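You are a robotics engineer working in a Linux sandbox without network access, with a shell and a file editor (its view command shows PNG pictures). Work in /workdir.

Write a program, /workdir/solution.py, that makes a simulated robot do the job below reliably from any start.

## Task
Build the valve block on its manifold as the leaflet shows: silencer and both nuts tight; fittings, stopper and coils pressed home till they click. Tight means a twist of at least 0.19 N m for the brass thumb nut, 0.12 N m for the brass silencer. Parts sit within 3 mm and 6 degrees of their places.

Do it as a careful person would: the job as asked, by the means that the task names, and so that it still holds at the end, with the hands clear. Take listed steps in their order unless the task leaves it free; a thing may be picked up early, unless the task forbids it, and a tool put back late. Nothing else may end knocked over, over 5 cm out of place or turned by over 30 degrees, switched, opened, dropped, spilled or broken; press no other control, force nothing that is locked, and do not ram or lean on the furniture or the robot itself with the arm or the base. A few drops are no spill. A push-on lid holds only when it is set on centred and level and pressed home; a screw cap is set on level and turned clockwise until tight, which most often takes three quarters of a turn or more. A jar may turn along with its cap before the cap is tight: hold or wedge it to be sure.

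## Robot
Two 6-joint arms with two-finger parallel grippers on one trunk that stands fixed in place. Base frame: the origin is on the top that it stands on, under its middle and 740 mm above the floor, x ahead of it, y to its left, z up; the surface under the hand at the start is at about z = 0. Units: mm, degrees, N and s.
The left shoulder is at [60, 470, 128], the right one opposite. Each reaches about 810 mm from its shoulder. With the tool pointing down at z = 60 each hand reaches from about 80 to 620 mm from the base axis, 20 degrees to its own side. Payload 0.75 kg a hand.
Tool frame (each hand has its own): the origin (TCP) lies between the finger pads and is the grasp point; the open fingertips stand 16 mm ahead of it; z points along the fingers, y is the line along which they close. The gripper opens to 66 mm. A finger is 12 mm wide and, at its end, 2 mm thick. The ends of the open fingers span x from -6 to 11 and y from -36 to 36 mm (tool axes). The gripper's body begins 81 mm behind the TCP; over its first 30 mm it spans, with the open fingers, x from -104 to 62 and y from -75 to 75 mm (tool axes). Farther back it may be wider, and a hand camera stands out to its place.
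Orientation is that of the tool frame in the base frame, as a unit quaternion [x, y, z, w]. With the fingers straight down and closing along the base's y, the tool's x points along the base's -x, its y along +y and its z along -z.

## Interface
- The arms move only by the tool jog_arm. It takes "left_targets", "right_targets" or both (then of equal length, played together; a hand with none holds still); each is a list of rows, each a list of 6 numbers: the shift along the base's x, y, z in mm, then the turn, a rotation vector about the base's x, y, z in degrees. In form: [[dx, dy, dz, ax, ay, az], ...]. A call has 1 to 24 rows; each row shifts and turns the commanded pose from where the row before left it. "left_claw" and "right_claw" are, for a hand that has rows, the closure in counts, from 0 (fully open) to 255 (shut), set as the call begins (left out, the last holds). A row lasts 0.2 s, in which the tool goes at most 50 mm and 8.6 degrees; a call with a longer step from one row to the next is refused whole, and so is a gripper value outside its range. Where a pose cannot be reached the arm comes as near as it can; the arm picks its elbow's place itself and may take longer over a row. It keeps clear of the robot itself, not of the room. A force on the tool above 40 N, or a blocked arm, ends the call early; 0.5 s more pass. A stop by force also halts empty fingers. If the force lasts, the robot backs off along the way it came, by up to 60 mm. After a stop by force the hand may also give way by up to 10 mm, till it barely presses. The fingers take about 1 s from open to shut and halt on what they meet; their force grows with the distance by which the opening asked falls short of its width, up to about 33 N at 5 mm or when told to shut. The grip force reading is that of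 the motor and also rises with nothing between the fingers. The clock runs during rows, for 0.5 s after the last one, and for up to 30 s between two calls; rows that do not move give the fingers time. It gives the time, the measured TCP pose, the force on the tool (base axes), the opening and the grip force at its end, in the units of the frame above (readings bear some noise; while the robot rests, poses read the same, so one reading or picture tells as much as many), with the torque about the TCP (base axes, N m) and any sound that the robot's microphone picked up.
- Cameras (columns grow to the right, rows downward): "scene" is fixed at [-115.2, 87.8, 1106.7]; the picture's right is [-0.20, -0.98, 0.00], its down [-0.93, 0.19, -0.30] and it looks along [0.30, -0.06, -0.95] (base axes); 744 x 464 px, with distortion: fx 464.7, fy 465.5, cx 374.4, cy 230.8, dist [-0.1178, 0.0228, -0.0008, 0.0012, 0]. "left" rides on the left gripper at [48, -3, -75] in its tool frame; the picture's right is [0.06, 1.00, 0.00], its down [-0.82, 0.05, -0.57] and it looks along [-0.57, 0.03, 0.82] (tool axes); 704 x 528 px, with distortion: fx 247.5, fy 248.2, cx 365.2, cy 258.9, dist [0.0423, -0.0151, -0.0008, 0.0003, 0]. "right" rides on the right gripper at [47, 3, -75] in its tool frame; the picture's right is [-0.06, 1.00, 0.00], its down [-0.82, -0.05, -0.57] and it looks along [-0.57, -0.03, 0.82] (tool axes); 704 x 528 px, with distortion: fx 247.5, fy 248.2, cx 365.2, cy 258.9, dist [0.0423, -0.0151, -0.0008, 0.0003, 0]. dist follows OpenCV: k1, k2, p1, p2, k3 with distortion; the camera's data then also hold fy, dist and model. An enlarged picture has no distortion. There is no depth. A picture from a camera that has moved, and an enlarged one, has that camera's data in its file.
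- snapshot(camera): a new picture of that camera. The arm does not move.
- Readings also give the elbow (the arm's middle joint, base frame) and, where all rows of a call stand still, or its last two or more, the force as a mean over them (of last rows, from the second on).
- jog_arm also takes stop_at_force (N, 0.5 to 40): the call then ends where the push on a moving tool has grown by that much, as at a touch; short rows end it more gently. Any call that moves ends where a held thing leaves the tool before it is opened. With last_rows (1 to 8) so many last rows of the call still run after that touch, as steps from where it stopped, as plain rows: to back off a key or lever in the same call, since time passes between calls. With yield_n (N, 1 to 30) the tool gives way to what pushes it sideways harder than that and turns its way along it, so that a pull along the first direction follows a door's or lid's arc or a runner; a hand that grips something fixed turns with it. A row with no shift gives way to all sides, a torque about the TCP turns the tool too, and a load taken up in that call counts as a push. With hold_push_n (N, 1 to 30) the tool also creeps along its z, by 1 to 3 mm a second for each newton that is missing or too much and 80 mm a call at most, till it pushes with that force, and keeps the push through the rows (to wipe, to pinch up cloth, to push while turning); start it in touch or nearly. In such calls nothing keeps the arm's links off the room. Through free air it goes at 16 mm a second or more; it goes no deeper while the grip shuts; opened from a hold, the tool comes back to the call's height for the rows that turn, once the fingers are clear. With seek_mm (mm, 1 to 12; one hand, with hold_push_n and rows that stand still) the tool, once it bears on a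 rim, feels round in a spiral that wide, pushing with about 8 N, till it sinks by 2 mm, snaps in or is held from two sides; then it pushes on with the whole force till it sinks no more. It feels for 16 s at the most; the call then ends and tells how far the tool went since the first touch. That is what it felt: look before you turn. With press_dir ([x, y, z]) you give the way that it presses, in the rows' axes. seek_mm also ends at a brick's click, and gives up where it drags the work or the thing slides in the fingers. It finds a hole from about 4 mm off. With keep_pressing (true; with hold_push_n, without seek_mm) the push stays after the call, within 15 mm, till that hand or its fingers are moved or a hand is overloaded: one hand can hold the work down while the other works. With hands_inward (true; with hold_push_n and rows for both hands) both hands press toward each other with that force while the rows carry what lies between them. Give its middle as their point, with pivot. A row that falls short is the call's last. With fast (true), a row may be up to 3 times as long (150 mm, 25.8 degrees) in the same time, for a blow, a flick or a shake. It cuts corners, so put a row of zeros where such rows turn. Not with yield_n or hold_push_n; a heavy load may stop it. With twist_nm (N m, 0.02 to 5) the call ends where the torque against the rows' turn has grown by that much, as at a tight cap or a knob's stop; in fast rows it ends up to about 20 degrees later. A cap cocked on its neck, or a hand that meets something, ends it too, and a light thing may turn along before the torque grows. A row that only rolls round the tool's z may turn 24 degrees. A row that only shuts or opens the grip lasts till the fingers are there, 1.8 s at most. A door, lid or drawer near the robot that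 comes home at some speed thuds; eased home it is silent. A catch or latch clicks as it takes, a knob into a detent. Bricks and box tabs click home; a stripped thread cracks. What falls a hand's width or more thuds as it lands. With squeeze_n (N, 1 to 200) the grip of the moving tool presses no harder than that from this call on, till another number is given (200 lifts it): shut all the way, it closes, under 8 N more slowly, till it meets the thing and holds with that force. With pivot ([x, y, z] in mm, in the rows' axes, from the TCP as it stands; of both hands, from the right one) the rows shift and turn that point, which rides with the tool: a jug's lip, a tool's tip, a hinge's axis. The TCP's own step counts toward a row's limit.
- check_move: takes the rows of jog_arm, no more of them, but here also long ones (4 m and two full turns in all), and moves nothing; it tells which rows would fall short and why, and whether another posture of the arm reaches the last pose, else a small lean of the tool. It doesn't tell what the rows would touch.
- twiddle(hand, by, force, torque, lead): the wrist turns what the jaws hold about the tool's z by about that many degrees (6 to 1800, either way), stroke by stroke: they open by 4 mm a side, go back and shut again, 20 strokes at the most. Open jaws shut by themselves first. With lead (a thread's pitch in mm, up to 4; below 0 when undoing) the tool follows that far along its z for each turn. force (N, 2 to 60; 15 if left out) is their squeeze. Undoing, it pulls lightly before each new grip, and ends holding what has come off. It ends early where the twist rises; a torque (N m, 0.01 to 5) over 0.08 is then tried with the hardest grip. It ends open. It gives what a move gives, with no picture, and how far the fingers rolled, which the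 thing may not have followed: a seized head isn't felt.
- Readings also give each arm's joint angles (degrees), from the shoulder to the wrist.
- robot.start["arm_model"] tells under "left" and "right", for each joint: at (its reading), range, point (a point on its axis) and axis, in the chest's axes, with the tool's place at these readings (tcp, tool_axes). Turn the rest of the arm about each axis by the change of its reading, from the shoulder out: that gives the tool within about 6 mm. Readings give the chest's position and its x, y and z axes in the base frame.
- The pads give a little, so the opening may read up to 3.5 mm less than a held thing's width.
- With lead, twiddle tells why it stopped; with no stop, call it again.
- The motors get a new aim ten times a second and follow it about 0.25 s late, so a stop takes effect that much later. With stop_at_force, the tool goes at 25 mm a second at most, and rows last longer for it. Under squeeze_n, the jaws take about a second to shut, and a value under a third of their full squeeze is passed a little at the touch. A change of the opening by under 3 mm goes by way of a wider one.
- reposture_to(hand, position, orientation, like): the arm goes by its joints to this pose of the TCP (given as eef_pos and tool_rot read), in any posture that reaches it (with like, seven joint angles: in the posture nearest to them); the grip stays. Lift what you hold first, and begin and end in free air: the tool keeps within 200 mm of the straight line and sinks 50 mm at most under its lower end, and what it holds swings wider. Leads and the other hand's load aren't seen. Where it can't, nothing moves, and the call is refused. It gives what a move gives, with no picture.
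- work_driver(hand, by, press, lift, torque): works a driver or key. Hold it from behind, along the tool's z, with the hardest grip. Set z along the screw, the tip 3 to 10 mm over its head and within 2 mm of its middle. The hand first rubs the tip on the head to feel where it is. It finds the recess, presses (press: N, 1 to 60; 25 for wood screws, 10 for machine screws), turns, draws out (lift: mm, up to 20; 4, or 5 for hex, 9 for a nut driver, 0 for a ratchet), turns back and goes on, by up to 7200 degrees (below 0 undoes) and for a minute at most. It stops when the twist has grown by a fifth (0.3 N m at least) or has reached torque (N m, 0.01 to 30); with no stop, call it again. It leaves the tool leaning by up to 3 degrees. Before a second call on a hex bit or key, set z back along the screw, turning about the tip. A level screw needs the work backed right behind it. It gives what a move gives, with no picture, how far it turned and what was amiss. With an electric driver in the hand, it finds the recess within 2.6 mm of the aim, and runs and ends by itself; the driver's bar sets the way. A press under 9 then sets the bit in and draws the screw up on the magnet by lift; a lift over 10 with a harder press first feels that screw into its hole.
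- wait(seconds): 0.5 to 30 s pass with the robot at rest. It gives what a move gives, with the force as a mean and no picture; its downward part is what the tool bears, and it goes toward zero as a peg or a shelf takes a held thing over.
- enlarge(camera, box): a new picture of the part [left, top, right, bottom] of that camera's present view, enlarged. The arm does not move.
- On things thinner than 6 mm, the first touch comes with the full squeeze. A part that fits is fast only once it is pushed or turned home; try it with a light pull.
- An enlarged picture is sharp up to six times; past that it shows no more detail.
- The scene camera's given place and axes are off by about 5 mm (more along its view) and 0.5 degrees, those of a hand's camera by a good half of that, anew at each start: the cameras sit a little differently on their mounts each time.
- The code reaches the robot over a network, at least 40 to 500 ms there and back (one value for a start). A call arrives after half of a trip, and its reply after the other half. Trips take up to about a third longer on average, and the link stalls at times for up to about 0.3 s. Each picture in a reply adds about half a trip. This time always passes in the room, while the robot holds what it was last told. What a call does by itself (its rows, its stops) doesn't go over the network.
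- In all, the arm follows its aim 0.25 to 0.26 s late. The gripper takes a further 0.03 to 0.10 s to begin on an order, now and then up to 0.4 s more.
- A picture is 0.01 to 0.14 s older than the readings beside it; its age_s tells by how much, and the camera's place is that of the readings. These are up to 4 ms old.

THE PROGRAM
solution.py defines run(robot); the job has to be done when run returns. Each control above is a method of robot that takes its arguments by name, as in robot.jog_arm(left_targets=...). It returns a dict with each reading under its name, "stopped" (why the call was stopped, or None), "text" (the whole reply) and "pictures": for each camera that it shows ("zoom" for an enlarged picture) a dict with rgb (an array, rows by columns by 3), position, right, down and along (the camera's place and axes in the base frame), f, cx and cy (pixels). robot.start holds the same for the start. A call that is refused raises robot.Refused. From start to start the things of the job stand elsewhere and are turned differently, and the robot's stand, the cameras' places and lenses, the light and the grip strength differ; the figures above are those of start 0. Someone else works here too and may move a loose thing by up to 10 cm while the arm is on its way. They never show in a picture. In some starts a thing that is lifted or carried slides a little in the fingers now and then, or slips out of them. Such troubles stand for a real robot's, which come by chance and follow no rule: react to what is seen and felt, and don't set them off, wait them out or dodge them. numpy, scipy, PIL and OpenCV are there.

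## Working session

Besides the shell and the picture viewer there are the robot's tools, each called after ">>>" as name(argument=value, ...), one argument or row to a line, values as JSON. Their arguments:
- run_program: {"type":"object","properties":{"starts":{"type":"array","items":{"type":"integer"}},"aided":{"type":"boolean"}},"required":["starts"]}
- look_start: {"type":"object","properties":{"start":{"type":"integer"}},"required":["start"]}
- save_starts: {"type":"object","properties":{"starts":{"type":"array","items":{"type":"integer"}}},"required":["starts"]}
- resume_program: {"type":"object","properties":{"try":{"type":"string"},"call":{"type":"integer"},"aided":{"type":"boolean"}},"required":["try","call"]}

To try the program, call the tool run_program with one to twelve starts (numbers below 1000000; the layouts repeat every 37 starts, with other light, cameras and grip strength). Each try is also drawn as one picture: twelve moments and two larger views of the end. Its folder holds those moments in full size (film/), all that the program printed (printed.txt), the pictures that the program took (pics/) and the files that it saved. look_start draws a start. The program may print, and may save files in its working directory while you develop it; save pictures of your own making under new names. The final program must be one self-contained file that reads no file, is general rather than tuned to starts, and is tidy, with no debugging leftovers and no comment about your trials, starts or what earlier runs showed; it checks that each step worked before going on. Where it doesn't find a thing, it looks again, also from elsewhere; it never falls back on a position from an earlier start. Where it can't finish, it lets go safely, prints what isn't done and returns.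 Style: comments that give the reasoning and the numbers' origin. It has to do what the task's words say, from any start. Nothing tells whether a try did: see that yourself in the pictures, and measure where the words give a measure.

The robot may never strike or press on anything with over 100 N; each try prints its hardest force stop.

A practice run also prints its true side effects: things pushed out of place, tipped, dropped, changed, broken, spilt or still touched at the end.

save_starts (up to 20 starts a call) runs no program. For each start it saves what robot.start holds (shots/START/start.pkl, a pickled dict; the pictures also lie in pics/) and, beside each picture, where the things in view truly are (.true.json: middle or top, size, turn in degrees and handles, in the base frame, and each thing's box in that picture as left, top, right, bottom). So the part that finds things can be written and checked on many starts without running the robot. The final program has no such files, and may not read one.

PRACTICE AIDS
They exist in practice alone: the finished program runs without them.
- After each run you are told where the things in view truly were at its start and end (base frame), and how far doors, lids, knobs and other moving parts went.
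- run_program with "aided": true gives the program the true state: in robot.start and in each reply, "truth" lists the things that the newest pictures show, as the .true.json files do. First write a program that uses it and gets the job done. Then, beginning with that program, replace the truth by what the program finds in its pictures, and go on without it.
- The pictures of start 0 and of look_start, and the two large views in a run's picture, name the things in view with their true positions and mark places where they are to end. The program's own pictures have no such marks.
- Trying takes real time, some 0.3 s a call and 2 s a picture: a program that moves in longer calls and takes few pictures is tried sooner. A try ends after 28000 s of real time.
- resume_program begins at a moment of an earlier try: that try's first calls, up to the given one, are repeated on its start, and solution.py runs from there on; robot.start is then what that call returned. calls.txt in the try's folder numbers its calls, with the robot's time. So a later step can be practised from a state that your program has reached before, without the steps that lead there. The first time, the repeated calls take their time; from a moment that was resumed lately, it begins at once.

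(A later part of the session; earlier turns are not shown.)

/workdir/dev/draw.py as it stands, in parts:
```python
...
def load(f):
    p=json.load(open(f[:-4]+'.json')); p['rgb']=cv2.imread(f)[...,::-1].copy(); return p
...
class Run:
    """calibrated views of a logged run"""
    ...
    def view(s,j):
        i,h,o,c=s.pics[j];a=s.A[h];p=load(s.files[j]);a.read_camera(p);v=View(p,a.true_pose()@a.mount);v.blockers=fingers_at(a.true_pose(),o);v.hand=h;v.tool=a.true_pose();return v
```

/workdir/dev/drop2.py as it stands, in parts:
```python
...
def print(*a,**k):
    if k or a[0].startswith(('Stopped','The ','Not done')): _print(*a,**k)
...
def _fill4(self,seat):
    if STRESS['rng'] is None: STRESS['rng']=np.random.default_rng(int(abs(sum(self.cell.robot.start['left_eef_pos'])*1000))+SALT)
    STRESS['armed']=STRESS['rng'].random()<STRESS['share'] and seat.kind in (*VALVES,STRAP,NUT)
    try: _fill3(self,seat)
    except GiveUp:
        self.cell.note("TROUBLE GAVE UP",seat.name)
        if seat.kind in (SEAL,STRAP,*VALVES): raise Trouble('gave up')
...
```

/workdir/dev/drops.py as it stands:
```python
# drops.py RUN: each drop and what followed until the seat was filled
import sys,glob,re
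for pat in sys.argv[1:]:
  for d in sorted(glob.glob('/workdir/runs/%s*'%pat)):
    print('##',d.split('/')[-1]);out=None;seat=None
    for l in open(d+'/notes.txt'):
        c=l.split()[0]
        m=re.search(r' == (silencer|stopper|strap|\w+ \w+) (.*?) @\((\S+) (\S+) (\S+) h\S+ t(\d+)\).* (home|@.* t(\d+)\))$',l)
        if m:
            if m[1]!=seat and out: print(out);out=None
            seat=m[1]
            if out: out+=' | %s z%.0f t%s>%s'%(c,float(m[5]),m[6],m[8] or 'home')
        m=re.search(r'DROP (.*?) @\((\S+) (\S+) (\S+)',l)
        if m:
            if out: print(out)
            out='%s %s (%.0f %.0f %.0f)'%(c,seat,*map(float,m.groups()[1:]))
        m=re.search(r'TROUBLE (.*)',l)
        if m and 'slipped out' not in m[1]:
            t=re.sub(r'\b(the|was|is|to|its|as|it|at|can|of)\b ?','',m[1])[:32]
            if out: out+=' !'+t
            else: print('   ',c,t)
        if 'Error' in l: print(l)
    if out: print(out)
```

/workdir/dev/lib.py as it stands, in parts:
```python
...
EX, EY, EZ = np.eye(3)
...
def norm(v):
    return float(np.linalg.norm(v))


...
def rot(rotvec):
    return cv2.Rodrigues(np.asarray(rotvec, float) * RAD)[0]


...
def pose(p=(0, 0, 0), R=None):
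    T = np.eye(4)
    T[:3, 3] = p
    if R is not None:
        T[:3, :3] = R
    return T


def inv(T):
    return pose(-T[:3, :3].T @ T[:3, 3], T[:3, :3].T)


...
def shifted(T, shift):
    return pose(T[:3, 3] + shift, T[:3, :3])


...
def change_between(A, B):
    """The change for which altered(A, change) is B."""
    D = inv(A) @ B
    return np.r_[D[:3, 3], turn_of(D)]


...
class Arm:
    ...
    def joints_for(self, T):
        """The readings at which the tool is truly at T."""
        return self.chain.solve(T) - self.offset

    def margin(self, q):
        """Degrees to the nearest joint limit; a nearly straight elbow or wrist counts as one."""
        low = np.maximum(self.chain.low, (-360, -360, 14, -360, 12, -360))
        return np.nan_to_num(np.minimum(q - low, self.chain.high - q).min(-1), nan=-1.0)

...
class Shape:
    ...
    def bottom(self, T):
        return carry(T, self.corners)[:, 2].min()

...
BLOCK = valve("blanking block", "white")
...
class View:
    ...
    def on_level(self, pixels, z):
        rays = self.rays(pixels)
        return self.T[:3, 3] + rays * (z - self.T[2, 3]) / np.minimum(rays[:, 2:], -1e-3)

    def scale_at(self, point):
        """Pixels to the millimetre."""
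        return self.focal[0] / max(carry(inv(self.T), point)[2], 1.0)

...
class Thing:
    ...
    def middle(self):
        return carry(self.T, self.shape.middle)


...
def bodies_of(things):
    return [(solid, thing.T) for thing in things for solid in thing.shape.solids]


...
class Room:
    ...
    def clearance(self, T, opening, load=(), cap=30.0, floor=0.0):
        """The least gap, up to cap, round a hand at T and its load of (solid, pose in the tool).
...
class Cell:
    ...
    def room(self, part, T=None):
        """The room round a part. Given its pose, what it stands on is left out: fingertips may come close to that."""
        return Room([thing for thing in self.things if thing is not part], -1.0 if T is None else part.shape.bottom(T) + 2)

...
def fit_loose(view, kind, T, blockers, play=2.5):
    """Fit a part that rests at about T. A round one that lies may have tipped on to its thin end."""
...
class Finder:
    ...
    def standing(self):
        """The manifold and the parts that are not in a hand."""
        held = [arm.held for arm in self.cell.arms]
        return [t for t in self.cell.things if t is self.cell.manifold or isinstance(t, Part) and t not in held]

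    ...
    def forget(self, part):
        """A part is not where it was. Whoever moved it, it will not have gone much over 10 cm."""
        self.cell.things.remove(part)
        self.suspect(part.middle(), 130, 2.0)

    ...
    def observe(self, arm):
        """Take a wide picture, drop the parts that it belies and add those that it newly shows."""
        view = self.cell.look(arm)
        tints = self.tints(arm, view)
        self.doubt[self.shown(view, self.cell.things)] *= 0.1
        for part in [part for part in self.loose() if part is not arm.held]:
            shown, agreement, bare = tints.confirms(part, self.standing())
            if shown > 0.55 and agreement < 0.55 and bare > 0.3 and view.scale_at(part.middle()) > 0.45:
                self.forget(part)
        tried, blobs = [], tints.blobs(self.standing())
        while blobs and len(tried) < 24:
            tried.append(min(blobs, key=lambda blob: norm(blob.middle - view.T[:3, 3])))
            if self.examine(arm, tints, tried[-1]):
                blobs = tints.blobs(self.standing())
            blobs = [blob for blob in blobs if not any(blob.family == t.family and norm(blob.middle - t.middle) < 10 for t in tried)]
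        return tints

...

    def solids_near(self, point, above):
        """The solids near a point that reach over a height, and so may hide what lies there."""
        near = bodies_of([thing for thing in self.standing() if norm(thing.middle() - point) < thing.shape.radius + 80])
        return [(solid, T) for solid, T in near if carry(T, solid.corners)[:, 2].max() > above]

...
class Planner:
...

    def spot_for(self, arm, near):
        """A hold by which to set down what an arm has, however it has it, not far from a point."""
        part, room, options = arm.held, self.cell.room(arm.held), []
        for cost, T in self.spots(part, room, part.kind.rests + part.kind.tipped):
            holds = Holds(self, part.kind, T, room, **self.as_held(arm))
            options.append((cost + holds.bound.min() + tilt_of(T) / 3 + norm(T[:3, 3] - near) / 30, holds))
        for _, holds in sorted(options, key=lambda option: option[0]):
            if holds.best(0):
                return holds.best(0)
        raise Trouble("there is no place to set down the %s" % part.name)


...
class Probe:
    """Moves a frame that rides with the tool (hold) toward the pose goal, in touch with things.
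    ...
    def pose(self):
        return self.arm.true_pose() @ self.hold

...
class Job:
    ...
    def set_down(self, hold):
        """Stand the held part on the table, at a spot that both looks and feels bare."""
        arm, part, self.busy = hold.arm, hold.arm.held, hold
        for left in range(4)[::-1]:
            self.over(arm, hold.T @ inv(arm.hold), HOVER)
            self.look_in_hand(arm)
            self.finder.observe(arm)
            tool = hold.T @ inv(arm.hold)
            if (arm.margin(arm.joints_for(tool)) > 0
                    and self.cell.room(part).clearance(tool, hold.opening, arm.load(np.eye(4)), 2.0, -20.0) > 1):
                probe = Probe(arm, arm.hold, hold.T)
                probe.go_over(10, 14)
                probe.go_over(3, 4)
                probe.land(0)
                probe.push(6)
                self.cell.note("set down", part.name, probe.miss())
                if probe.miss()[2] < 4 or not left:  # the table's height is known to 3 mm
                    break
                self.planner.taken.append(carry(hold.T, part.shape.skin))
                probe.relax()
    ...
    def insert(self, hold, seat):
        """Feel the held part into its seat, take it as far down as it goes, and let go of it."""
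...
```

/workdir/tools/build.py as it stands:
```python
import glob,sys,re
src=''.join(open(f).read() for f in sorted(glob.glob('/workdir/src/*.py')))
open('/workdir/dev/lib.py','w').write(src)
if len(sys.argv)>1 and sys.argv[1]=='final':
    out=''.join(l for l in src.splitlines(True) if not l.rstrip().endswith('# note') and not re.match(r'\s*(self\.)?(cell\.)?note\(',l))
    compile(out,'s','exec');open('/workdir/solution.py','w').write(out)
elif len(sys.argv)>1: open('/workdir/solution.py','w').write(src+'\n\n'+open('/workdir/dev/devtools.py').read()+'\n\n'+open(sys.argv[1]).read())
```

```bash
cd /workdir; python3 - <<'E'
import sys
sys.path.insert(0,'/workdir/tools'); from sub import sub
sub('f_find','''            if shown > 0.55 and agreement < 0.55 and bare > 0.3 and view.scale_at(part.middle()) > 0.45:
                self.forget(part)
''','''            if shown > 0.55 and agreement < 0.55 and bare > 0.3 and view.scale_at(part.middle()) > 0.45:
                # In the hand's shade white is no brighter than the lit table, but the edges still show.
                if part.kind is not BLOCK or fit_loose(view, BLOCK, part.T, self.solids_near(part.middle(), 30, part)).support < 0.45:
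                    self.forget(part)
''')
sub('f_find','''    def solids_near(self, point, above):
        """The solids near a point that reach over a height, and so may hide what lies there."""
        near = bodies_of([thing for thing in self.standing() if norm(thing.middle() - point) < thing.shape.radius + 80])
''','''    def solids_near(self, point, above, but=None):
        """The solids near a point that reach over a height, and so may hide what lies there."""
        near = bodies_of([t for t in self.standing() if t is not but and norm(t.middle() - point) < t.shape.radius + 80])
''')
sub('i_job','''            tool = hold.T @ inv(arm.hold)
            if (arm.margin(arm.joints_for(tool)) > 0
                    and self.cell.room(part).clearance(tool, hold.opening, arm.load(np.eye(4)), 2.0, -20.0) > 1):
                probe = Probe(arm, arm.hold, hold.T)
''','''            landing = self.planner.landing(hold)
            if landing is not None:
                probe = Probe(arm, arm.hold, landing)
''')
sub('g_plan','''    def spot_for(self, arm, near):''','''    def landing(self, hold):
        """The pose in which the held part can land on its spot, or None if the spot will not do after all.

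        Where the hand cannot make up for a swivel in the fingers, the part lands on an edge and falls flat.
        """
        arm, part = hold.arm, hold.arm.held
        swivelled = pose(hold.T[:3, 3], hold.tool[:3, :3] @ arm.hold[:3, :3])
        for T in (hold.T, shifted(swivelled, -EZ * part.shape.bottom(swivelled))):
            tool = T @ inv(arm.hold)
            if (norm(change_between(hold.T, T)[3:]) < 20 and arm.margin(arm.joints_for(tool)) > 0
                    and self.cell.room(part).clearance(tool, hold.opening, arm.load(np.eye(4)), 2.0, -20.0) > 1):
                return T
        return None

    def spot_for(self, arm, near):''')
E
python3 tools/build.py; cd dev; cat > blk2.py <<'E'
# support of a block fit on bare table (should be low) and at its place (should be high), in wide views
from draw import *
rng=np.random.default_rng(0)
for r,c in [('033_start303',562),('033_start303',570),('033_start308',688),('033_start308',693),('033_start302',629),('033_start304',465),('033_start302',656)]:
    R=Run(r);j=max(j for j,q in enumerate(R.pics) if q[0]<=c);v=R.view(j)
    out=[]
    for _ in range(60):
        px=rng.uniform((100,40),(600,220));p=v.on_level(px,0)[0]
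        if v.scale_at(p)<0.45: continue
        T=pose(p,rot(EZ*rng.uniform(0,360)))@BLOCK.rests[rng.integers(2)]
        out.append(fit_loose(v,BLOCK,T,[]).support)
    print(r,c,np.round(np.percentile(out,[50,75,90,97,100]),2))
E
python3 blk2.py
```

```text
033_start303 562 [0.06 0.1  0.19 0.32 0.39]
033_start303 570 [0.03 0.13 0.19 0.28 0.29]
033_start308 688 [0.06 0.11 0.19 0.23 0.28]
033_start308 693 [0.03 0.07 0.13 0.23 0.26]
033_start302 629 [0.03 0.11 0.17 0.27 0.4 ]
033_start304 465 [0.03 0.08 0.13 0.18 0.27]
033_start302 656 [0.02 0.08 0.14 0.29 0.4 ]
```

```bash
cd /workdir; cp -r src bak/src_034; sed -i "s/STRESS\['armed'\]=STRESS\['rng'\].random()<STRESS\['share'\] and seat.kind in (\*VALVES,STRAP,NUT)/STRESS['armed']=STRESS['rng'].random()<STRESS['share']+(seat.kind is BLOCK) and seat.kind in (*VALVES,STRAP,NUT)/" dev/drop2.py; grep -n "share" dev/drop2.py; python3 tools/build.py dev/drop2.py
```

```text
21:STRESS=dict(share=0.7,first=0.4,armed=False,rng=None)
66:    STRESS['armed']=STRESS['rng'].random()<STRESS['share']+(seat.kind is BLOCK) and seat.kind in (*VALVES,STRAP,NUT)
```

>>> run_program(
  starts=[302,303,308,311,312,313,314,315,316,317,318,319],
  aided=true,
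)

```text
start 302: the program ran to its end; ended at 1284 s after 859 calls; force stops 0; side effects: none; picture: runs/034_start302/film.png
truly, at the start (base frame, mm): orange seal plate middle [203.0, 65.0, 4.0], turned -38.0 degrees; orange seal plate middle [198.0, 279.0, 4.0], turned -158.0 degrees; orange seal plate middle [291.0, 301.0, 4.0], turned 9.0 degrees; orange seal plate middle [282.0, 181.0, 4.0], turned 24.0 degrees; blue valve middle [377.0, 140.0, 23.0], turned -131.0 degrees; green valve middle [170.0, -63.0, 23.0], turned -155.0 degrees; yellow valve middle [221.0, 401.0, 23.0], turned -29.0 degrees; white blanking block middle [382.0, -79.0, 14.0], turned 119.0 degrees; clamping strap middle [383.0, 376.0, 5.0], turned -176.0 degrees; black coil middle [370.0, -216.0, 13.0], turned -116.0 degrees; black coil middle [399.0, -145.0, 13.0], turned 148.0 degrees; brass thumb nut middle [444.0, 52.0, 9.0], turned 168.0 degrees; brass thumb nut middle [482.0, -376.0, 9.0], turned 66.0 degrees; blue air fitting middle [112.0, -21.0, 16.0], turned -14.0 degrees; blue air fitting middle [351.0, -256.0, 16.0], turned -109.0 degrees; blue air fitting middle [284.0, -303.0, 16.0], turned -163.0 degrees
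truly, at the end (base frame, mm): orange seal plate middle [311.0, -41.0, 30.0], turned -90.0 degrees; orange seal plate middle [311.0, 1.0, 30.0], turned -90.0 degrees; orange seal plate middle [311.0, -83.0, 30.0], turned -90.0 degrees; orange seal plate middle [311.0, 43.0, 30.0], turned 90.0 degrees; blue valve middle [311.0, 43.0, 57.0], turned -90.0 degrees; green valve middle [311.0, 1.0, 57.0], turned -90.0 degrees; yellow valve middle [311.0, -41.0, 57.0], turned -90.0 degrees; white blanking block middle [311.0, -83.0, 48.0], turned 90.0 degrees; clamping strap middle [205.0, 89.0, 9.0], turned -90.0 degrees; black coil middle [370.0, -216.0, 13.0], turned -116.0 degrees; black coil middle [399.0, -145.0, 13.0], turned 148.0 degrees; black coil middle [165.0, -310.0, 13.0], turned 86.0 degrees; brass thumb nut middle [444.0, 52.0, 9.0], turned 168.0 degrees; brass thumb nut middle [482.0, -376.0, 9.0], turned 66.0 degrees; blue air fitting middle [263.0, -41.0, 32.0], turned -76.0 degrees; blue air fitting middle [263.0, 43.0, 32.0], turned -65.0 degrees
Stopped: gave up.
Not done: strap, left nut, right nut, coil 1, coil 2, coil 3.

start 303: the program ran to its end; ended at 1217 s after 756 calls; force stops 0; side effects: none; picture: runs/034_start303/film.png
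truly, at the start (base frame, mm): orange seal plate middle [127.0, 280.0, 4.0], turned -59.0 degrees; orange seal plate middle [228.0, 378.0, 4.0], turned -142.0 degrees; orange seal plate middle [328.0, 9.0, 4.0], turned -54.0 degrees; orange seal plate middle [49.0, 182.0, 4.0], turned 63.0 degrees; blue valve middle [284.0, 255.0, 23.0], turned -78.0 degrees; green valve middle [130.0, 78.0, 23.0], turned -110.0 degrees; yellow valve middle [274.0, 461.0, 23.0], turned 141.0 degrees; white blanking block middle [265.0, 171.0, 14.0], turned -100.0 degrees; clamping strap middle [394.0, 70.0, 5.0], turned -94.0 degrees; black coil middle [69.0, -61.0, 13.0], turned -45.0 degrees; black coil middle [66.0, -323.0, 13.0], turned -4.0 degrees; black coil middle [305.0, -361.0, 13.0], turned -143.0 degrees; brass thumb nut middle [175.0, -1.0, 9.0], turned 170.0 degrees; brass thumb nut middle [536.0, -235.0, 9.0], turned -88.0 degrees; blue air fitting middle [452.0, -202.0, 16.0], turned 58.0 degrees; blue air fitting middle [363.0, -195.0, 16.0], turned 63.0 degrees
truly, at the end (base frame, mm): orange seal plate middle [261.0, -41.0, 30.0], turned 90.0 degrees; orange seal plate middle [261.0, 43.0, 30.0], turned -90.0 degrees; orange seal plate middle [261.0, -83.0, 30.0], turned -90.0 degrees; orange seal plate middle [261.0, 1.0, 30.0], turned 90.0 degrees; blue valve middle [261.0, 43.0, 57.0], turned -90.0 degrees; green valve middle [261.0, 1.0, 57.0], turned -90.0 degrees; yellow valve middle [261.0, -41.0, 57.0], turned -90.0 degrees; white blanking block middle [189.0, 185.0, 28.0], turned 119.0 degrees; clamping strap middle [394.0, 70.0, 5.0], turned -94.0 degrees; black coil middle [69.0, -61.0, 13.0], turned -45.0 degrees; black coil middle [305.0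, -361.0, 13.0], turned -143.0 degrees; brass thumb nut middle [175.0, -1.0, 9.0], turned 170.0 degrees; brass thumb nut middle [536.0, -235.0, 9.0], turned -88.0 degrees; blue air fitting middle [213.0, -41.0, 32.0], turned -126.0 degrees; blue air fitting middle [213.0, 43.0, 32.0], turned 97.0 degrees; blue air fitting middle [213.0, 1.0, 32.0], turned -152.0 degrees
Stopped: gave up.
Not done: blanking block, strap, left nut, right nut, coil 1, coil 2, coil 3.

start 308: the program ran to its end; ended at 875 s after 695 calls; force stops 0; side effects: none; picture: runs/034_start308/film.png
truly, at the start (base frame, mm): orange seal plate middle [337.0, 32.0, 4.0], turned 153.0 degrees; orange seal plate middle [234.0, 458.0, 4.0], turned -98.0 degrees; orange seal plate middle [268.0, 274.0, 4.0], turned -111.0 degrees; orange seal plate middle [68.0, 80.0, 4.0], turned -139.0 degrees; blue valve middle [179.0, 276.0, 23.0], turned 29.0 degrees; green valve middle [12.0, 274.0, 23.0], turned -150.0 degrees; yellow valve middle [181.0, 378.0, 23.0], turned -116.0 degrees; white blanking block middle [94.0, -39.0, 14.0], turned -45.0 degrees; clamping strap middle [358.0, 243.0, 5.0], turned -91.0 degrees; black coil middle [303.0, -173.0, 13.0], turned -166.0 degrees; black coil middle [108.0, -150.0, 13.0], turned -3.0 degrees; black coil middle [241.0, -308.0, 13.0], turned 129.0 degrees; brass thumb nut middle [415.0, -3.0, 9.0], turned 127.0 degrees; brass thumb nut middle [9.0, -246.0, 9.0], turned 102.0 degrees; blue air fitting middle [315.0, -438.0, 16.0], turned 42.0 degrees; blue air fitting middle [174.0, -425.0, 16.0], turned 172.0 degrees
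truly, at the end (base frame, mm): orange seal plate middle [261.0, -41.0, 30.0], turned -90.0 degrees; orange seal plate middle [261.0, 1.0, 30.0], turned -90.0 degrees; orange seal plate middle [261.0, 43.0, 30.0], turned -90.0 degrees; blue valve middle [261.0, 43.0, 57.0], turned -89.0 degrees; green valve middle [261.0, 1.0, 57.0], turned -90.0 degrees; yellow valve middle [261.0, -40.0, 57.0], turned -90.0 degrees; white blanking block middle [252.0, -67.0, 51.0], turned 90.0 degrees; clamping strap middle [358.0, 243.0, 5.0], turned -91.0 degrees; black coil middle [303.0, -173.0, 13.0], turned -166.0 degrees; black coil middle [108.0, -150.0, 13.0], turned -3.0 degrees; black coil middle [241.0, -308.0, 13.0], turned 129.0 degrees; brass thumb nut middle [415.0, -3.0, 9.0], turned 127.0 degrees; brass thumb nut middle [9.0, -246.0, 9.0], turned 102.0 degrees; blue air fitting middle [213.0, 1.0, 32.0], turned 116.0 degrees; blue air fitting middle [213.0, -41.0, 32.0], turned 172.0 degrees; blue air fitting middle [213.0, 43.0, 32.0], turned 98.0 degrees
Stopped: gave up.
Not done: blanking block, strap, left nut, right nut, coil 1, coil 2, coil 3.

start 311: the program ran to its end; ended at 1466 s after 816 calls; force stops 0; side effects: none; picture: runs/034_start311/film.png
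truly, at the start (base frame, mm): orange seal plate middle [202.0, 18.0, 4.0], turned -104.0 degrees; orange seal plate middle [403.0, 289.0, 4.0], turned 111.0 degrees; orange seal plate middle [500.0, 258.0, 4.0], turned -22.0 degrees; orange seal plate middle [209.0, 292.0, 4.0], turned -133.0 degrees; blue valve middle [244.0, 419.0, 23.0], turned 80.0 degrees; green valve middle [404.0, 162.0, 23.0], turned -46.0 degrees; yellow valve middle [329.0, 162.0, 23.0], turned 173.0 degrees; white blanking block middle [454.0, 87.0, 14.0], turned 159.0 degrees; clamping strap middle [400.0, 424.0, 5.0], turned -150.0 degrees; black coil middle [221.0, -137.0, 13.0], turned 158.0 degrees; black coil middle [473.0, -73.0, 13.0], turned -33.0 degrees; black coil middle [268.0, 23.0, 13.0], turned -88.0 degrees; brass thumb nut middle [474.0, -143.0, 9.0], turned -11.0 degrees; brass thumb nut middle [563.0, -303.0, 9.0], turned 155.0 degrees; blue air fitting middle [376.0, -253.0, 16.0], turned 166.0 degrees; blue air fitting middle [488.0, -200.0, 16.0], turned 162.0 degrees
truly, at the end (base frame, mm): orange seal plate middle [361.0, -41.0, 30.0], turned 90.0 degrees; orange seal plate middle [361.0, 1.0, 30.0], turned 90.0 degrees; orange seal plate middle [361.0, -83.0, 30.0], turned -90.0 degrees; orange seal plate middle [361.0, 43.0, 30.0], turned -90.0 degrees; blue valve middle [361.0, 43.0, 57.0], turned -90.0 degrees; green valve middle [361.0, 1.0, 57.0], turned -90.0 degrees; yellow valve middle [361.0, -41.0, 57.0], turned -90.0 degrees; white blanking block middle [361.0, -83.0, 48.0], turned 91.0 degrees; clamping strap middle [348.0, -19.0, 67.0], turned 90.0 degrees; black coil middle [377.0, 1.0, 75.0], turned 99.0 degrees; black coil middle [377.0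, -41.0, 75.0], turned -77.0 degrees; black coil middle [377.0, 43.0, 75.0], turned -102.0 degrees; brass thumb nut middle [349.0, 80.0, 87.0], turned 35.0 degrees; brass thumb nut middle [349.0, -120.0, 87.0], turned -48.0 degrees; blue air fitting middle [313.0, 43.0, 32.0], turned -125.0 degrees; blue air fitting middle [313.0, -41.0, 32.0], turned -174.0 degrees
The valve block is built.

start 312: the program ran to its end; ended at 1047 s after 835 calls; force stops 0; side effects: none; picture: runs/034_start312/film.png
truly, at the start (base frame, mm): orange seal plate middle [300.0, 423.0, 4.0], turned -140.0 degrees; orange seal plate middle [434.0, 108.0, 4.0], turned 43.0 degrees; orange seal plate middle [458.0, 431.0, 4.0], turned 159.0 degrees; orange seal plate middle [421.0, 183.0, 4.0], turned -69.0 degrees; blue valve middle [101.0, 35.0, 23.0], turned 15.0 degrees; green valve middle [449.0, -4.0, 23.0], turned -52.0 degrees; yellow valve middle [447.0, 283.0, 23.0], turned 118.0 degrees; white blanking block middle [66.0, 336.0, 14.0], turned 19.0 degrees; clamping strap middle [159.0, 251.0, 5.0], turned 9.0 degrees; black coil middle [149.0, -31.0, 13.0], turned -19.0 degrees; black coil middle [456.0, -274.0, 13.0], turned 14.0 degrees; black coil middle [419.0, -357.0, 13.0], turned 160.0 degrees; brass thumb nut middle [373.0, 133.0, 9.0], turned 177.0 degrees; brass thumb nut middle [156.0, -310.0, 9.0], turned -112.0 degrees; blue air fitting middle [296.0, -230.0, 16.0], turned -57.0 degrees; blue air fitting middle [395.0, -220.0, 16.0], turned 28.0 degrees
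truly, at the end (base frame, mm): orange seal plate middle [311.0, 2.0, 30.0], turned -90.0 degrees; orange seal plate middle [311.0, 43.0, 30.0], turned -90.0 degrees; orange seal plate middle [311.0, -41.0, 30.0], turned 90.0 degrees; orange seal plate middle [311.0, -83.0, 30.0], turned -90.0 degrees; blue valve middle [311.0, 43.0, 57.0], turned -90.0 degrees; green valve middle [311.0, 1.0, 57.0], turned -90.0 degrees; yellow valve middle [311.0, -41.0, 57.0], turned -90.0 degrees; white blanking block middle [311.0, -83.0, 48.0], turned 90.0 degrees; clamping strap middle [298.0, -19.0, 67.0], turned -90.0 degrees; black coil middle [327.0, 43.0, 75.0], turned -148.0 degrees; black coil middle [327.0, -41.0, 75.0], turned 28.0 degrees; black coil middle [327.0, 1.0, 75.0], turned 143.0 degrees; brass thumb nut middle [299.0, 80.0, 87.0], turned -155.0 degrees; brass thumb nut middle [299.0, -120.0, 87.0], turned 38.0 degrees; blue air fitting middle [263.0, 1.0, 32.0], turned -36.0 degrees; blue air fitting middle [263.0, 43.0, 32.0], turned 50.0 degrees
The valve block is built.

start 313: the program ran to its end; ended at 979 s after 774 calls; force stops 0; side effects: none; picture: runs/034_start313/film.png
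truly, at the start (base frame, mm): orange seal plate middle [110.0, 179.0, 4.0], turned 77.0 degrees; orange seal plate middle [511.0, 370.0, 4.0], turned 144.0 degrees; orange seal plate middle [362.0, 146.0, 4.0], turned 126.0 degrees; orange seal plate middle [8.0, 299.0, 4.0], turned -141.0 degrees; blue valve middle [335.0, 253.0, 23.0], turned -165.0 degrees; green valve middle [368.0, 523.0, 23.0], turned -161.0 degrees; yellow valve middle [291.0, 358.0, 23.0], turned -157.0 degrees; white blanking block middle [355.0, -25.0, 14.0], turned 130.0 degrees; clamping strap middle [406.0, 363.0, 5.0], turned -94.0 degrees; black coil middle [342.0, -105.0, 13.0], turned -164.0 degrees; black coil middle [125.0, 40.0, 13.0], turned -69.0 degrees; black coil middle [110.0, -218.0, 13.0], turned 55.0 degrees; brass thumb nut middle [267.0, -372.0, 9.0], turned -16.0 degrees; brass thumb nut middle [504.0, -221.0, 9.0], turned 177.0 degrees; blue air fitting middle [89.0, -327.0, 16.0], turned -16.0 degrees; blue air fitting middle [288.0, -150.0, 16.0], turned 116.0 degrees
truly, at the end (base frame, mm): orange seal plate middle [261.0, 143.0, 30.0], turned 90.0 degrees; orange seal plate middle [261.0, 17.0, 30.0], turned 90.0 degrees; orange seal plate middle [261.0, 101.0, 30.0], turned 90.0 degrees; orange seal plate middle [261.0, 59.0, 30.0], turned -90.0 degrees; blue valve middle [261.0, 143.0, 57.0], turned -90.0 degrees; green valve middle [261.0, 101.0, 57.0], turned -90.0 degrees; yellow valve middle [261.0, 59.0, 57.0], turned -89.0 degrees; white blanking block middle [261.0, 17.0, 48.0], turned 90.0 degrees; clamping strap middle [249.0, 81.0, 67.0], turned 90.0 degrees; black coil middle [277.0, 101.0, 75.0], turned -89.0 degrees; black coil middle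 [277.0, 143.0, 75.0], turned -158.0 degrees; black coil middle [277.0, 59.0, 75.0], turned -18.0 degrees; brass thumb nut middle [249.0, -20.0, 87.0], turned 28.0 degrees; brass thumb nut middle [249.0, 180.0, 87.0], turned -136.0 degrees; blue air fitting middle [213.0, 59.0, 32.0], turned -107.0 degrees; blue air fitting middle [213.0, 101.0, 32.0], turned 145.0 degrees
The valve block is built.

start 314: the program ran to its end; ended at 1142 s after 759 calls; force stops 0; side effects: none; picture: runs/034_start314/film.png
truly, at the start (base frame, mm): orange seal plate middle [155.0, -43.0, 4.0], turned 179.0 degrees; orange seal plate middle [177.0, 375.0, 4.0], turned -40.0 degrees; orange seal plate middle [363.0, 205.0, 4.0], turned -60.0 degrees; orange seal plate middle [291.0, 422.0, 4.0], turned -5.0 degrees; blue valve middle [453.0, 269.0, 23.0], turned -64.0 degrees; green valve middle [357.0, 518.0, 23.0], turned 9.0 degrees; yellow valve middle [281.0, 336.0, 23.0], turned 63.0 degrees; white blanking block middle [129.0, 138.0, 14.0], turned 41.0 degrees; clamping strap middle [416.0, -8.0, 5.0], turned -120.0 degrees; black coil middle [390.0, -202.0, 13.0], turned 9.0 degrees; black coil middle [347.0, -203.0, 13.0], turned 63.0 degrees; black coil middle [104.0, -132.0, 13.0], turned -114.0 degrees; brass thumb nut middle [379.0, 127.0, 9.0], turned 64.0 degrees; brass thumb nut middle [355.0, -352.0, 9.0], turned 27.0 degrees; blue air fitting middle [459.0, -239.0, 16.0], turned 158.0 degrees; blue air fitting middle [189.0, -111.0, 16.0], turned -46.0 degrees
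truly, at the end (base frame, mm): orange seal plate middle [310.0, 51.0, 30.0], turned -90.0 degrees; orange seal plate middle [311.0, -33.0, 30.0], turned -90.0 degrees; orange seal plate middle [311.0, 93.0, 30.0], turned -90.0 degrees; orange seal plate middle [311.0, 9.0, 30.0], turned 90.0 degrees; blue valve middle [311.0, 93.0, 57.0], turned -89.0 degrees; green valve middle [311.0, 51.0, 57.0], turned -91.0 degrees; yellow valve middle [310.0, 9.0, 57.0], turned -91.0 degrees; white blanking block middle [311.0, -33.0, 48.0], turned 90.0 degrees; clamping strap middle [298.0, 30.0, 67.0], turned -90.0 degrees; black coil middle [326.0, 9.0, 75.0], turned -37.0 degrees; black coil middle [327.0, 51.0, 75.0], turned 32.0 degrees; black coil middle [327.0, 93.0, 75.0], turned 143.0 degrees; brass thumb nut middle [363.0, 116.0, 11.0], turned 107.0 degrees; brass thumb nut middle [299.0, 130.0, 87.0], turned 78.0 degrees; blue air fitting middle [263.0, 9.0, 32.0], turned 154.0 degrees; blue air fitting middle [263.0, 93.0, 32.0], turned -48.0 degrees
Not done: right nut.

start 315: the program ran to its end; ended at 1655 s after 1119 calls; force stops 0; side effects: none; picture: runs/034_start315/film.png
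truly, at the start (base frame, mm): orange seal plate middle [329.0, 65.0, 4.0], turned -1.0 degrees; orange seal plate middle [181.0, 517.0, 4.0], turned -169.0 degrees; orange seal plate middle [123.0, 327.0, 4.0], turned 99.0 degrees; orange seal plate middle [361.0, 494.0, 4.0], turned 53.0 degrees; blue valve middle [93.0, 232.0, 23.0], turned -67.0 degrees; green valve middle [45.0, 110.0, 23.0], turned -85.0 degrees; yellow valve middle [401.0, 55.0, 23.0], turned 116.0 degrees; white blanking block middle [210.0, 374.0, 14.0], turned -132.0 degrees; clamping strap middle [376.0, 261.0, 5.0], turned -93.0 degrees; black coil middle [319.0, -175.0, 13.0], turned 45.0 degrees; black coil middle [252.0, -285.0, 13.0], turned -44.0 degrees; black coil middle [392.0, -139.0, 13.0], turned 72.0 degrees; brass thumb nut middle [369.0, -244.0, 9.0], turned 51.0 degrees; brass thumb nut middle [364.0, -83.0, 9.0], turned -149.0 degrees; blue air fitting middle [-4.0, -183.0, 16.0], turned 18.0 degrees; blue air fitting middle [130.0, -355.0, 16.0], turned 137.0 degrees
truly, at the end (base frame, mm): orange seal plate middle [261.0, 51.0, 30.0], turned 90.0 degrees; orange seal plate middle [261.0, -33.0, 30.0], turned -90.0 degrees; orange seal plate middle [261.0, 9.0, 30.0], turned -90.0 degrees; orange seal plate middle [261.0, 93.0, 30.0], turned 90.0 degrees; blue valve middle [261.0, 93.0, 57.0], turned -90.0 degrees; green valve middle [260.0, 51.0, 57.0], turned -90.0 degrees; yellow valve middle [261.0, 9.0, 57.0], turned -91.0 degrees; white blanking block middle [261.0, -33.0, 48.0], turned -90.0 degrees; clamping strap middle [248.0, 31.0, 67.0], turned -90.0 degrees; black coil middle [277.0, 93.0, 75.0], turned 104.0 degrees; black coil middle [277.0,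 9.0, 75.0], turned -90.0 degrees; black coil middle [276.0, 51.0, 75.0], turned 27.0 degrees; brass thumb nut middle [249.0, 130.0, 87.0], turned 104.0 degrees; brass thumb nut middle [249.0, -70.0, 87.0], turned -15.0 degrees; blue air fitting middle [213.0, 51.0, 32.0], turned -10.0 degrees; blue air fitting middle [213.0, 9.0, 32.0], turned 146.0 degrees
The valve block is built.

start 316: the program ran to its end; ended at 970 s after 694 calls; force stops 0; side effects: none; picture: runs/034_start316/film.png
truly, at the start (base frame, mm): orange seal plate middle [131.0, 283.0, 4.0], turned 30.0 degrees; orange seal plate middle [260.0, 120.0, 4.0], turned 14.0 degrees; orange seal plate middle [230.0, 422.0, 4.0], turned -142.0 degrees; orange seal plate middle [302.0, 426.0, 4.0], turned -33.0 degrees; blue valve middle [259.0, 286.0, 23.0], turned -178.0 degrees; green valve middle [208.0, 46.0, 23.0], turned 147.0 degrees; yellow valve middle [326.0, 343.0, 23.0], turned 52.0 degrees; white blanking block middle [543.0, 290.0, 14.0], turned 27.0 degrees; clamping strap middle [407.0, 189.0, 5.0], turned 125.0 degrees; black coil middle [222.0, -33.0, 13.0], turned -89.0 degrees; black coil middle [487.0, -51.0, 13.0], turned 65.0 degrees; black coil middle [264.0, -69.0, 13.0], turned -27.0 degrees; brass thumb nut middle [226.0, -201.0, 9.0], turned 162.0 degrees; brass thumb nut middle [481.0, -243.0, 9.0], turned 91.0 degrees; blue air fitting middle [113.0, -292.0, 16.0], turned -68.0 degrees; blue air fitting middle [509.0, -171.0, 16.0], turned 53.0 degrees
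truly, at the end (base frame, mm): orange seal plate middle [361.0, 44.0, 30.0], turned 90.0 degrees; orange seal plate middle [361.0, 1.0, 30.0], turned 90.0 degrees; orange seal plate middle [361.0, -83.0, 30.0], turned -90.0 degrees; orange seal plate middle [361.0, -41.0, 30.0], turned 90.0 degrees; blue valve middle [361.0, 43.0, 57.0], turned -90.0 degrees; green valve middle [361.0, 1.0, 57.0], turned -90.0 degrees; yellow valve middle [361.0, -41.0, 57.0], turned -90.0 degrees; white blanking block middle [361.0, -83.0, 48.0], turned 90.0 degrees; clamping strap middle [349.0, -20.0, 67.0], turned 90.0 degrees; black coil middle [377.0, 43.0, 75.0], turned -28.0 degrees; black coil middle [377.0, -41.0, 75.0], turned 20.0 degrees; black coil middle [377.0, 1.0, 75.0], turned -42.0 degrees; brass thumb nut middle [349.0, -120.0, 87.0], turned 153.0 degrees; brass thumb nut middle [349.0, 80.0, 87.0], turned 136.0 degrees; blue air fitting middle [313.0, 1.0, 32.0], turned -72.0 degrees; blue air fitting middle [313.0, -41.0, 32.0], turned 41.0 degrees
The valve block is built.

start 317: the program ran to its end; ended at 1526 s after 893 calls; force stops 0; side effects: none; picture: runs/034_start317/film.png
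truly, at the start (base frame, mm): orange seal plate middle [366.0, 524.0, 4.0], turned 134.0 degrees; orange seal plate middle [158.0, 313.0, 4.0], turned 71.0 degrees; orange seal plate middle [178.0, 382.0, 4.0], turned -122.0 degrees; blue valve middle [233.0, 86.0, 23.0], turned -137.0 degrees; green valve middle [367.0, 268.0, 23.0], turned 178.0 degrees; yellow valve middle [226.0, 198.0, 23.0], turned -112.0 degrees; white blanking block middle [345.0, 342.0, 14.0], turned 76.0 degrees; clamping strap middle [432.0, 364.0, 5.0], turned 87.0 degrees; black coil middle [440.0, 43.0, 13.0], turned 175.0 degrees; black coil middle [238.0, -30.0, 13.0], turned -171.0 degrees; black coil middle [414.0, -164.0, 13.0], turned -58.0 degrees; brass thumb nut middle [454.0, -12.0, 9.0], turned -113.0 degrees; brass thumb nut middle [469.0, -172.0, 9.0], turned -5.0 degrees; blue air fitting middle [428.0, 126.0, 16.0], turned 123.0 degrees; blue air fitting middle [337.0, -192.0, 16.0], turned 150.0 degrees; blue air fitting middle [343.0, -105.0, 16.0], turned -172.0 degrees
truly, at the end (base frame, mm): orange seal plate middle [361.0, 143.0, 30.0], turned 90.0 degrees; orange seal plate middle [361.0, 59.0, 30.0], turned -90.0 degrees; orange seal plate middle [361.0, 101.0, 30.0], turned 91.0 degrees; orange seal plate middle [361.0, 17.0, 30.0], turned -90.0 degrees; blue valve middle [361.0, 143.0, 57.0], turned -90.0 degrees; green valve middle [361.0, 101.0, 57.0], turned -90.0 degrees; yellow valve middle [361.0, 59.0, 57.0], turned -90.0 degrees; white blanking block middle [361.0, 17.0, 48.0], turned -90.0 degrees; clamping strap middle [348.0, 80.0, 67.0], turned 90.0 degrees; black coil middle [377.0, 101.0, 75.0], turned -169.0 degrees; black coil middle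 [377.0, 143.0, 75.0], turned -112.0 degrees; black coil middle [377.0, 59.0, 75.0], turned 46.0 degrees; brass thumb nut middle [349.0, -20.0, 87.0], turned 50.0 degrees; brass thumb nut middle [349.0, 180.0, 87.0], turned 65.0 degrees; blue air fitting middle [313.0, 143.0, 32.0], turned 82.0 degrees; blue air fitting middle [313.0, 59.0, 32.0], turned -174.0 degrees
The valve block is built.

start 318: the program ran to its end; ended at 1258 s after 919 calls; force stops 0; side effects: none; picture: runs/034_start318/film.png
truly, at the start (base frame, mm): orange seal plate middle [112.0, 282.0, 4.0], turned 95.0 degrees; orange seal plate middle [213.0, 125.0, 4.0], turned 92.0 degrees; orange seal plate middle [268.0, 342.0, 4.0], turned -55.0 degrees; orange seal plate middle [232.0, 219.0, 4.0], turned -108.0 degrees; blue valve middle [468.0, 159.0, 23.0], turned 9.0 degrees; green valve middle [344.0, 272.0, 23.0], turned -102.0 degrees; yellow valve middle [318.0, 476.0, 23.0], turned -88.0 degrees; white blanking block middle [383.0, 546.0, 14.0], turned 95.0 degrees; clamping strap middle [442.0, 420.0, 5.0], turned -90.0 degrees; black coil middle [138.0, -258.0, 13.0], turned -172.0 degrees; black coil middle [175.0, -5.0, 13.0], turned 21.0 degrees; black coil middle [330.0, -119.0, 13.0], turned -101.0 degrees; brass thumb nut middle [320.0, -350.0, 9.0], turned -28.0 degrees; brass thumb nut middle [393.0, -87.0, 9.0], turned -18.0 degrees; blue air fitting middle [441.0, -52.0, 16.0], turned -131.0 degrees; blue air fitting middle [473.0, -189.0, 16.0], turned -34.0 degrees
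truly, at the end (base frame, mm): orange seal plate middle [361.0, 17.0, 30.0], turned 90.0 degrees; orange seal plate middle [361.0, 101.0, 30.0], turned 90.0 degrees; orange seal plate middle [361.0, 60.0, 30.0], turned -90.0 degrees; orange seal plate middle [361.0, 143.0, 30.0], turned -90.0 degrees; blue valve middle [360.0, 144.0, 57.0], turned -90.0 degrees; green valve middle [361.0, 102.0, 57.0], turned -90.0 degrees; yellow valve middle [361.0, 60.0, 57.0], turned -90.0 degrees; white blanking block middle [361.0, 18.0, 48.0], turned -90.0 degrees; clamping strap middle [348.0, 81.0, 67.0], turned -90.0 degrees; black coil middle [377.0, 60.0, 75.0], turned -98.0 degrees; black coil middle [376.0, 144.0, 75.0], turned 170.0 degrees; black coil middle [377.0, 102.0, 75.0], turned 17.0 degrees; brass thumb nut middle [320.0, -350.0, 9.0], turned -28.0 degrees; brass thumb nut middle [321.0, -4.0, 35.0], turned -17.0 degrees; blue air fitting middle [313.0, 143.0, 32.0], turned -71.0 degrees; blue air fitting middle [313.0, 101.0, 32.0], turned -7.0 degrees
Not done: left nut, right nut.

start 319: the program ran to its end; ended at 1556 s after 789 calls; force stops 0; side effects: none; picture: runs/034_start319/film.png
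truly, at the start (base frame, mm): orange seal plate middle [239.0, 512.0, 4.0], turned -176.0 degrees; orange seal plate middle [411.0, 375.0, 4.0], turned 177.0 degrees; orange seal plate middle [188.0, 153.0, 4.0], turned 116.0 degrees; orange seal plate middle [265.0, 212.0, 4.0], turned -16.0 degrees; blue valve middle [34.0, 278.0, 23.0], turned -23.0 degrees; green valve middle [440.0, 3.0, 23.0], turned -61.0 degrees; yellow valve middle [399.0, 468.0, 23.0], turned 148.0 degrees; white blanking block middle [403.0, 116.0, 14.0], turned -135.0 degrees; clamping strap middle [386.0, 290.0, 5.0], turned 176.0 degrees; black coil middle [418.0, -90.0, 13.0], turned -150.0 degrees; black coil middle [217.0, -64.0, 13.0], turned -180.0 degrees; black coil middle [341.0, -178.0, 13.0], turned 15.0 degrees; brass thumb nut middle [126.0, -174.0, 9.0], turned 38.0 degrees; brass thumb nut middle [398.0, -161.0, 9.0], turned 167.0 degrees; blue air fitting middle [33.0, -325.0, 16.0], turned 57.0 degrees; blue air fitting middle [376.0, -84.0, 16.0], turned 24.0 degrees
truly, at the end (base frame, mm): orange seal plate middle [311.0, -33.0, 30.0], turned 90.0 degrees; orange seal plate middle [311.0, 93.0, 30.0], turned -90.0 degrees; orange seal plate middle [311.0, 9.0, 30.0], turned 90.0 degrees; orange seal plate middle [311.0, 51.0, 30.0], turned 90.0 degrees; blue valve middle [311.0, 93.0, 57.0], turned -90.0 degrees; green valve middle [311.0, 51.0, 57.0], turned -90.0 degrees; yellow valve middle [311.0, 9.0, 57.0], turned -90.0 degrees; white blanking block middle [311.0, -33.0, 48.0], turned 90.0 degrees; clamping strap middle [298.0, 31.0, 67.0], turned 90.0 degrees; black coil middle [327.0, 51.0, 75.0], turned -164.0 degrees; black coil middle [327.0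, 93.0, 75.0], turned 166.0 degrees; black coil middle [327.0, 9.0, 75.0], turned -28.0 degrees; brass thumb nut middle [299.0, -70.0, 87.0], turned 22.0 degrees; brass thumb nut middle [299.0, 130.0, 87.0], turned -131.0 degrees; blue air fitting middle [263.0, 9.0, 32.0], turned 27.0 degrees; blue air fitting middle [263.0, 51.0, 32.0], turned 86.0 degrees
The valve block is built.
```

```bash
cd /workdir/dev; ls ../runs | tail -13; diff -rq ../src ../bak/src_034; python3 drops.py 034 2>&1 | cut -c1-260
```

```text
033_start311
034_start302
034_start303
034_start308
034_start311
034_start312
034_start313
034_start314
034_start315
034_start316
034_start317
034_start318
034_start319
## 034_start302
c342 blue valve (-1 60 94) | c380 z46 t101>90 | c403 z28 t90>0 | c422 z0 t0>home
c450 green valve (-52 -7 64) | c465 z-2 t1>home
c504 yellow valve (-8 333 114) | c512 z0 t0>home
c540 blanking block (66 -53 9) | c552 z9 t90>90 | c572 z11 t90>0 | c592 z0 t0>home
c621 strap (65 398 15) | c636 z9 t90>50 | c674 z9 t90>50 | c711 z9 t90>50 | c755 z9 t90>50 | c793 z8 t90>50 | c837 z9 t90>50 !GAVE UP strap
## 034_start303
    c197 no stopper be made out place
c430 blue valve (29 203 115) | c469 z1 t1>home
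c569 blanking block (-1 186 17) | c586 z12 t90>90 !no blanking block be made out pl | c595 z12 t90>90 !no blanking block be made out pl | c620 z10 t90>90 !no blanking block be made out pl | c638 z2 t26>home !blanking block did not go in | c719 z0 t0>home !blan
## 034_start308
c435 blue valve (-34 183 88) | c443 z-4 t0>home
c478 green valve (-250 294 19) | c489 z-3 t1>home
c523 yellow valve (-13 294 120) | c533 z0 t1>home
c576 blanking block (-8 -59 79) !no blanking block found !GAVE UP blanking block
## 034_start311
    c75 silencer gone from place
c378 green valve (32 111 109) | c409 z18 t41>home
c473 blanking block (101 107 7) | c483 z9 t90>90 | c501 z11 t90>0 | c519 z-4 t0>home !blanking block does not lie seem | c526 z10 t91>0 | c544 z9 t90>0 | c566 z0 t0>home
c602 strap (85 306 132) | c610 z-0 t0>home
c700 right nut (112 -287 71) | c709 z5 t42>home | c723 z4 t42>home
## 034_start312
c336 blue valve (-132 44 68) | c347 z-0 t1>home
c435 blanking block (-247 353 21) | c466 z1 t0>0 | c487 z0 t0>home
c565 left nut (-14 102 123) | c580 z-0 t0>home
c616 right nut (-75 -177 113) | c636 z13 t90>90 | c654 z13 t90>44 | c673 z5 t44>home
## 034_start313
    c335 seal gone from place
c412 yellow valve (56 176 80) | c420 z-1 t1>home
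c450 blanking block (15 -67 110) | c479 z32 t12>home
c536 left nut (254 -301 11) | c546 z-1 t0>0 | c566 z0 t0>home
## 034_start314
c345 blue valve (102 173 104) | c361 z-2 t1>home
c394 green valve (106 353 121) | c404 z-1 t0>home
c455 blanking block (-188 124 22) | c465 z-1 t0>home
c496 strap (103 -40 -8) | c505 z-0 t0>home
c539 left nut (57 96 19) | c555 z-0 t0>0 | c574 z0 t0>home !no hand get thumb nut !no hand get thumb nut !no hand get thumb nut !no hand get thumb nut !no hand get thumb nut !no hand get thumb nut !no hand get thumb nut !GAVE UP right nut
## 034_start315
c433 blue valve (-167 202 18) | c452 z1 t1>home
c496 green valve (-152 48 67) | c506 z-0 t1>home | c528 z-1 t0>home
c561 yellow valve (25 -16 112) | c668 z11 t90>90 | c686 z11 t90>90 !yellow valve does not lie seemed | c692 z10 t90>90 | c710 z11 t90>0 | c729 z0 t0>home
c782 blanking block (-51 343 20) | c819 z-3 t1>home
c849 strap (110 236 14) | c859 z1 t0>home
c892 left nut (42 0 81) | c906 z0 t0>0 | c925 z0 t0>home | c943 z-0 t0>home
## 034_start316
c359 blue valve (-27 171 95) | c368 z-1 t0>home
c437 blanking block (170 307 19) | c446 z1 t1>0 | c464 z0 t0>home
c536 left nut (-128 -100 66) | c544 z0 t0>0 | c562 z0 t0>home
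c596 right nut (-200 -123 24) | c606 z5 t42>home
## 034_start317
    c205 fingers shut 0 mm on stopper
c497 blue valve (-35 44 73) | c513 z45 t91>0 | c531 z0 t0>home
c601 blanking block (-10 275 20) | c609 z9 t91>0 | c629 z0 t0>home
c697 left nut (86 -94 3) | c705 z-0 t0>0 | c724 z0 t0>home
c763 right nut (-61 -154 100) | c779 z-1 t0>home
## 034_start318
    c91 fingers stopped 7 mm from their 
c394 yellow valve (-48 410 26) | c405 z-1 t0>home
c434 blanking block (58 424 111) | c442 z11 t90>0 | c462 z0 t0>home
c492 strap (79 168 88) | c503 z-1 t0>home
c536 left nut (-40 -84 99) !no hand get thumb nut !no hand get thumb nut !no hand get thumb nut !no hand get thumb nut !no hand get thumb nut !no hand get thumb nut !GAVE UP left nut !no hand get thumb nut !no hand get thumb nut !no hand get thumb nut !no hand
## 034_start319
    c112 silencer gone from place
c425 blue valve (-234 175 82) | c434 z-3 t0>home
c464 green valve (28 2 35) | c488 z10 t90>90 !green valve does not lie seemed  | c494 z10 t90>90 | c507 z9 t90>90 | c525 z11 t90>0 | c546 z0 t0>home
c601 blanking block (89 78 14) | c610 z-1 t1>home
```

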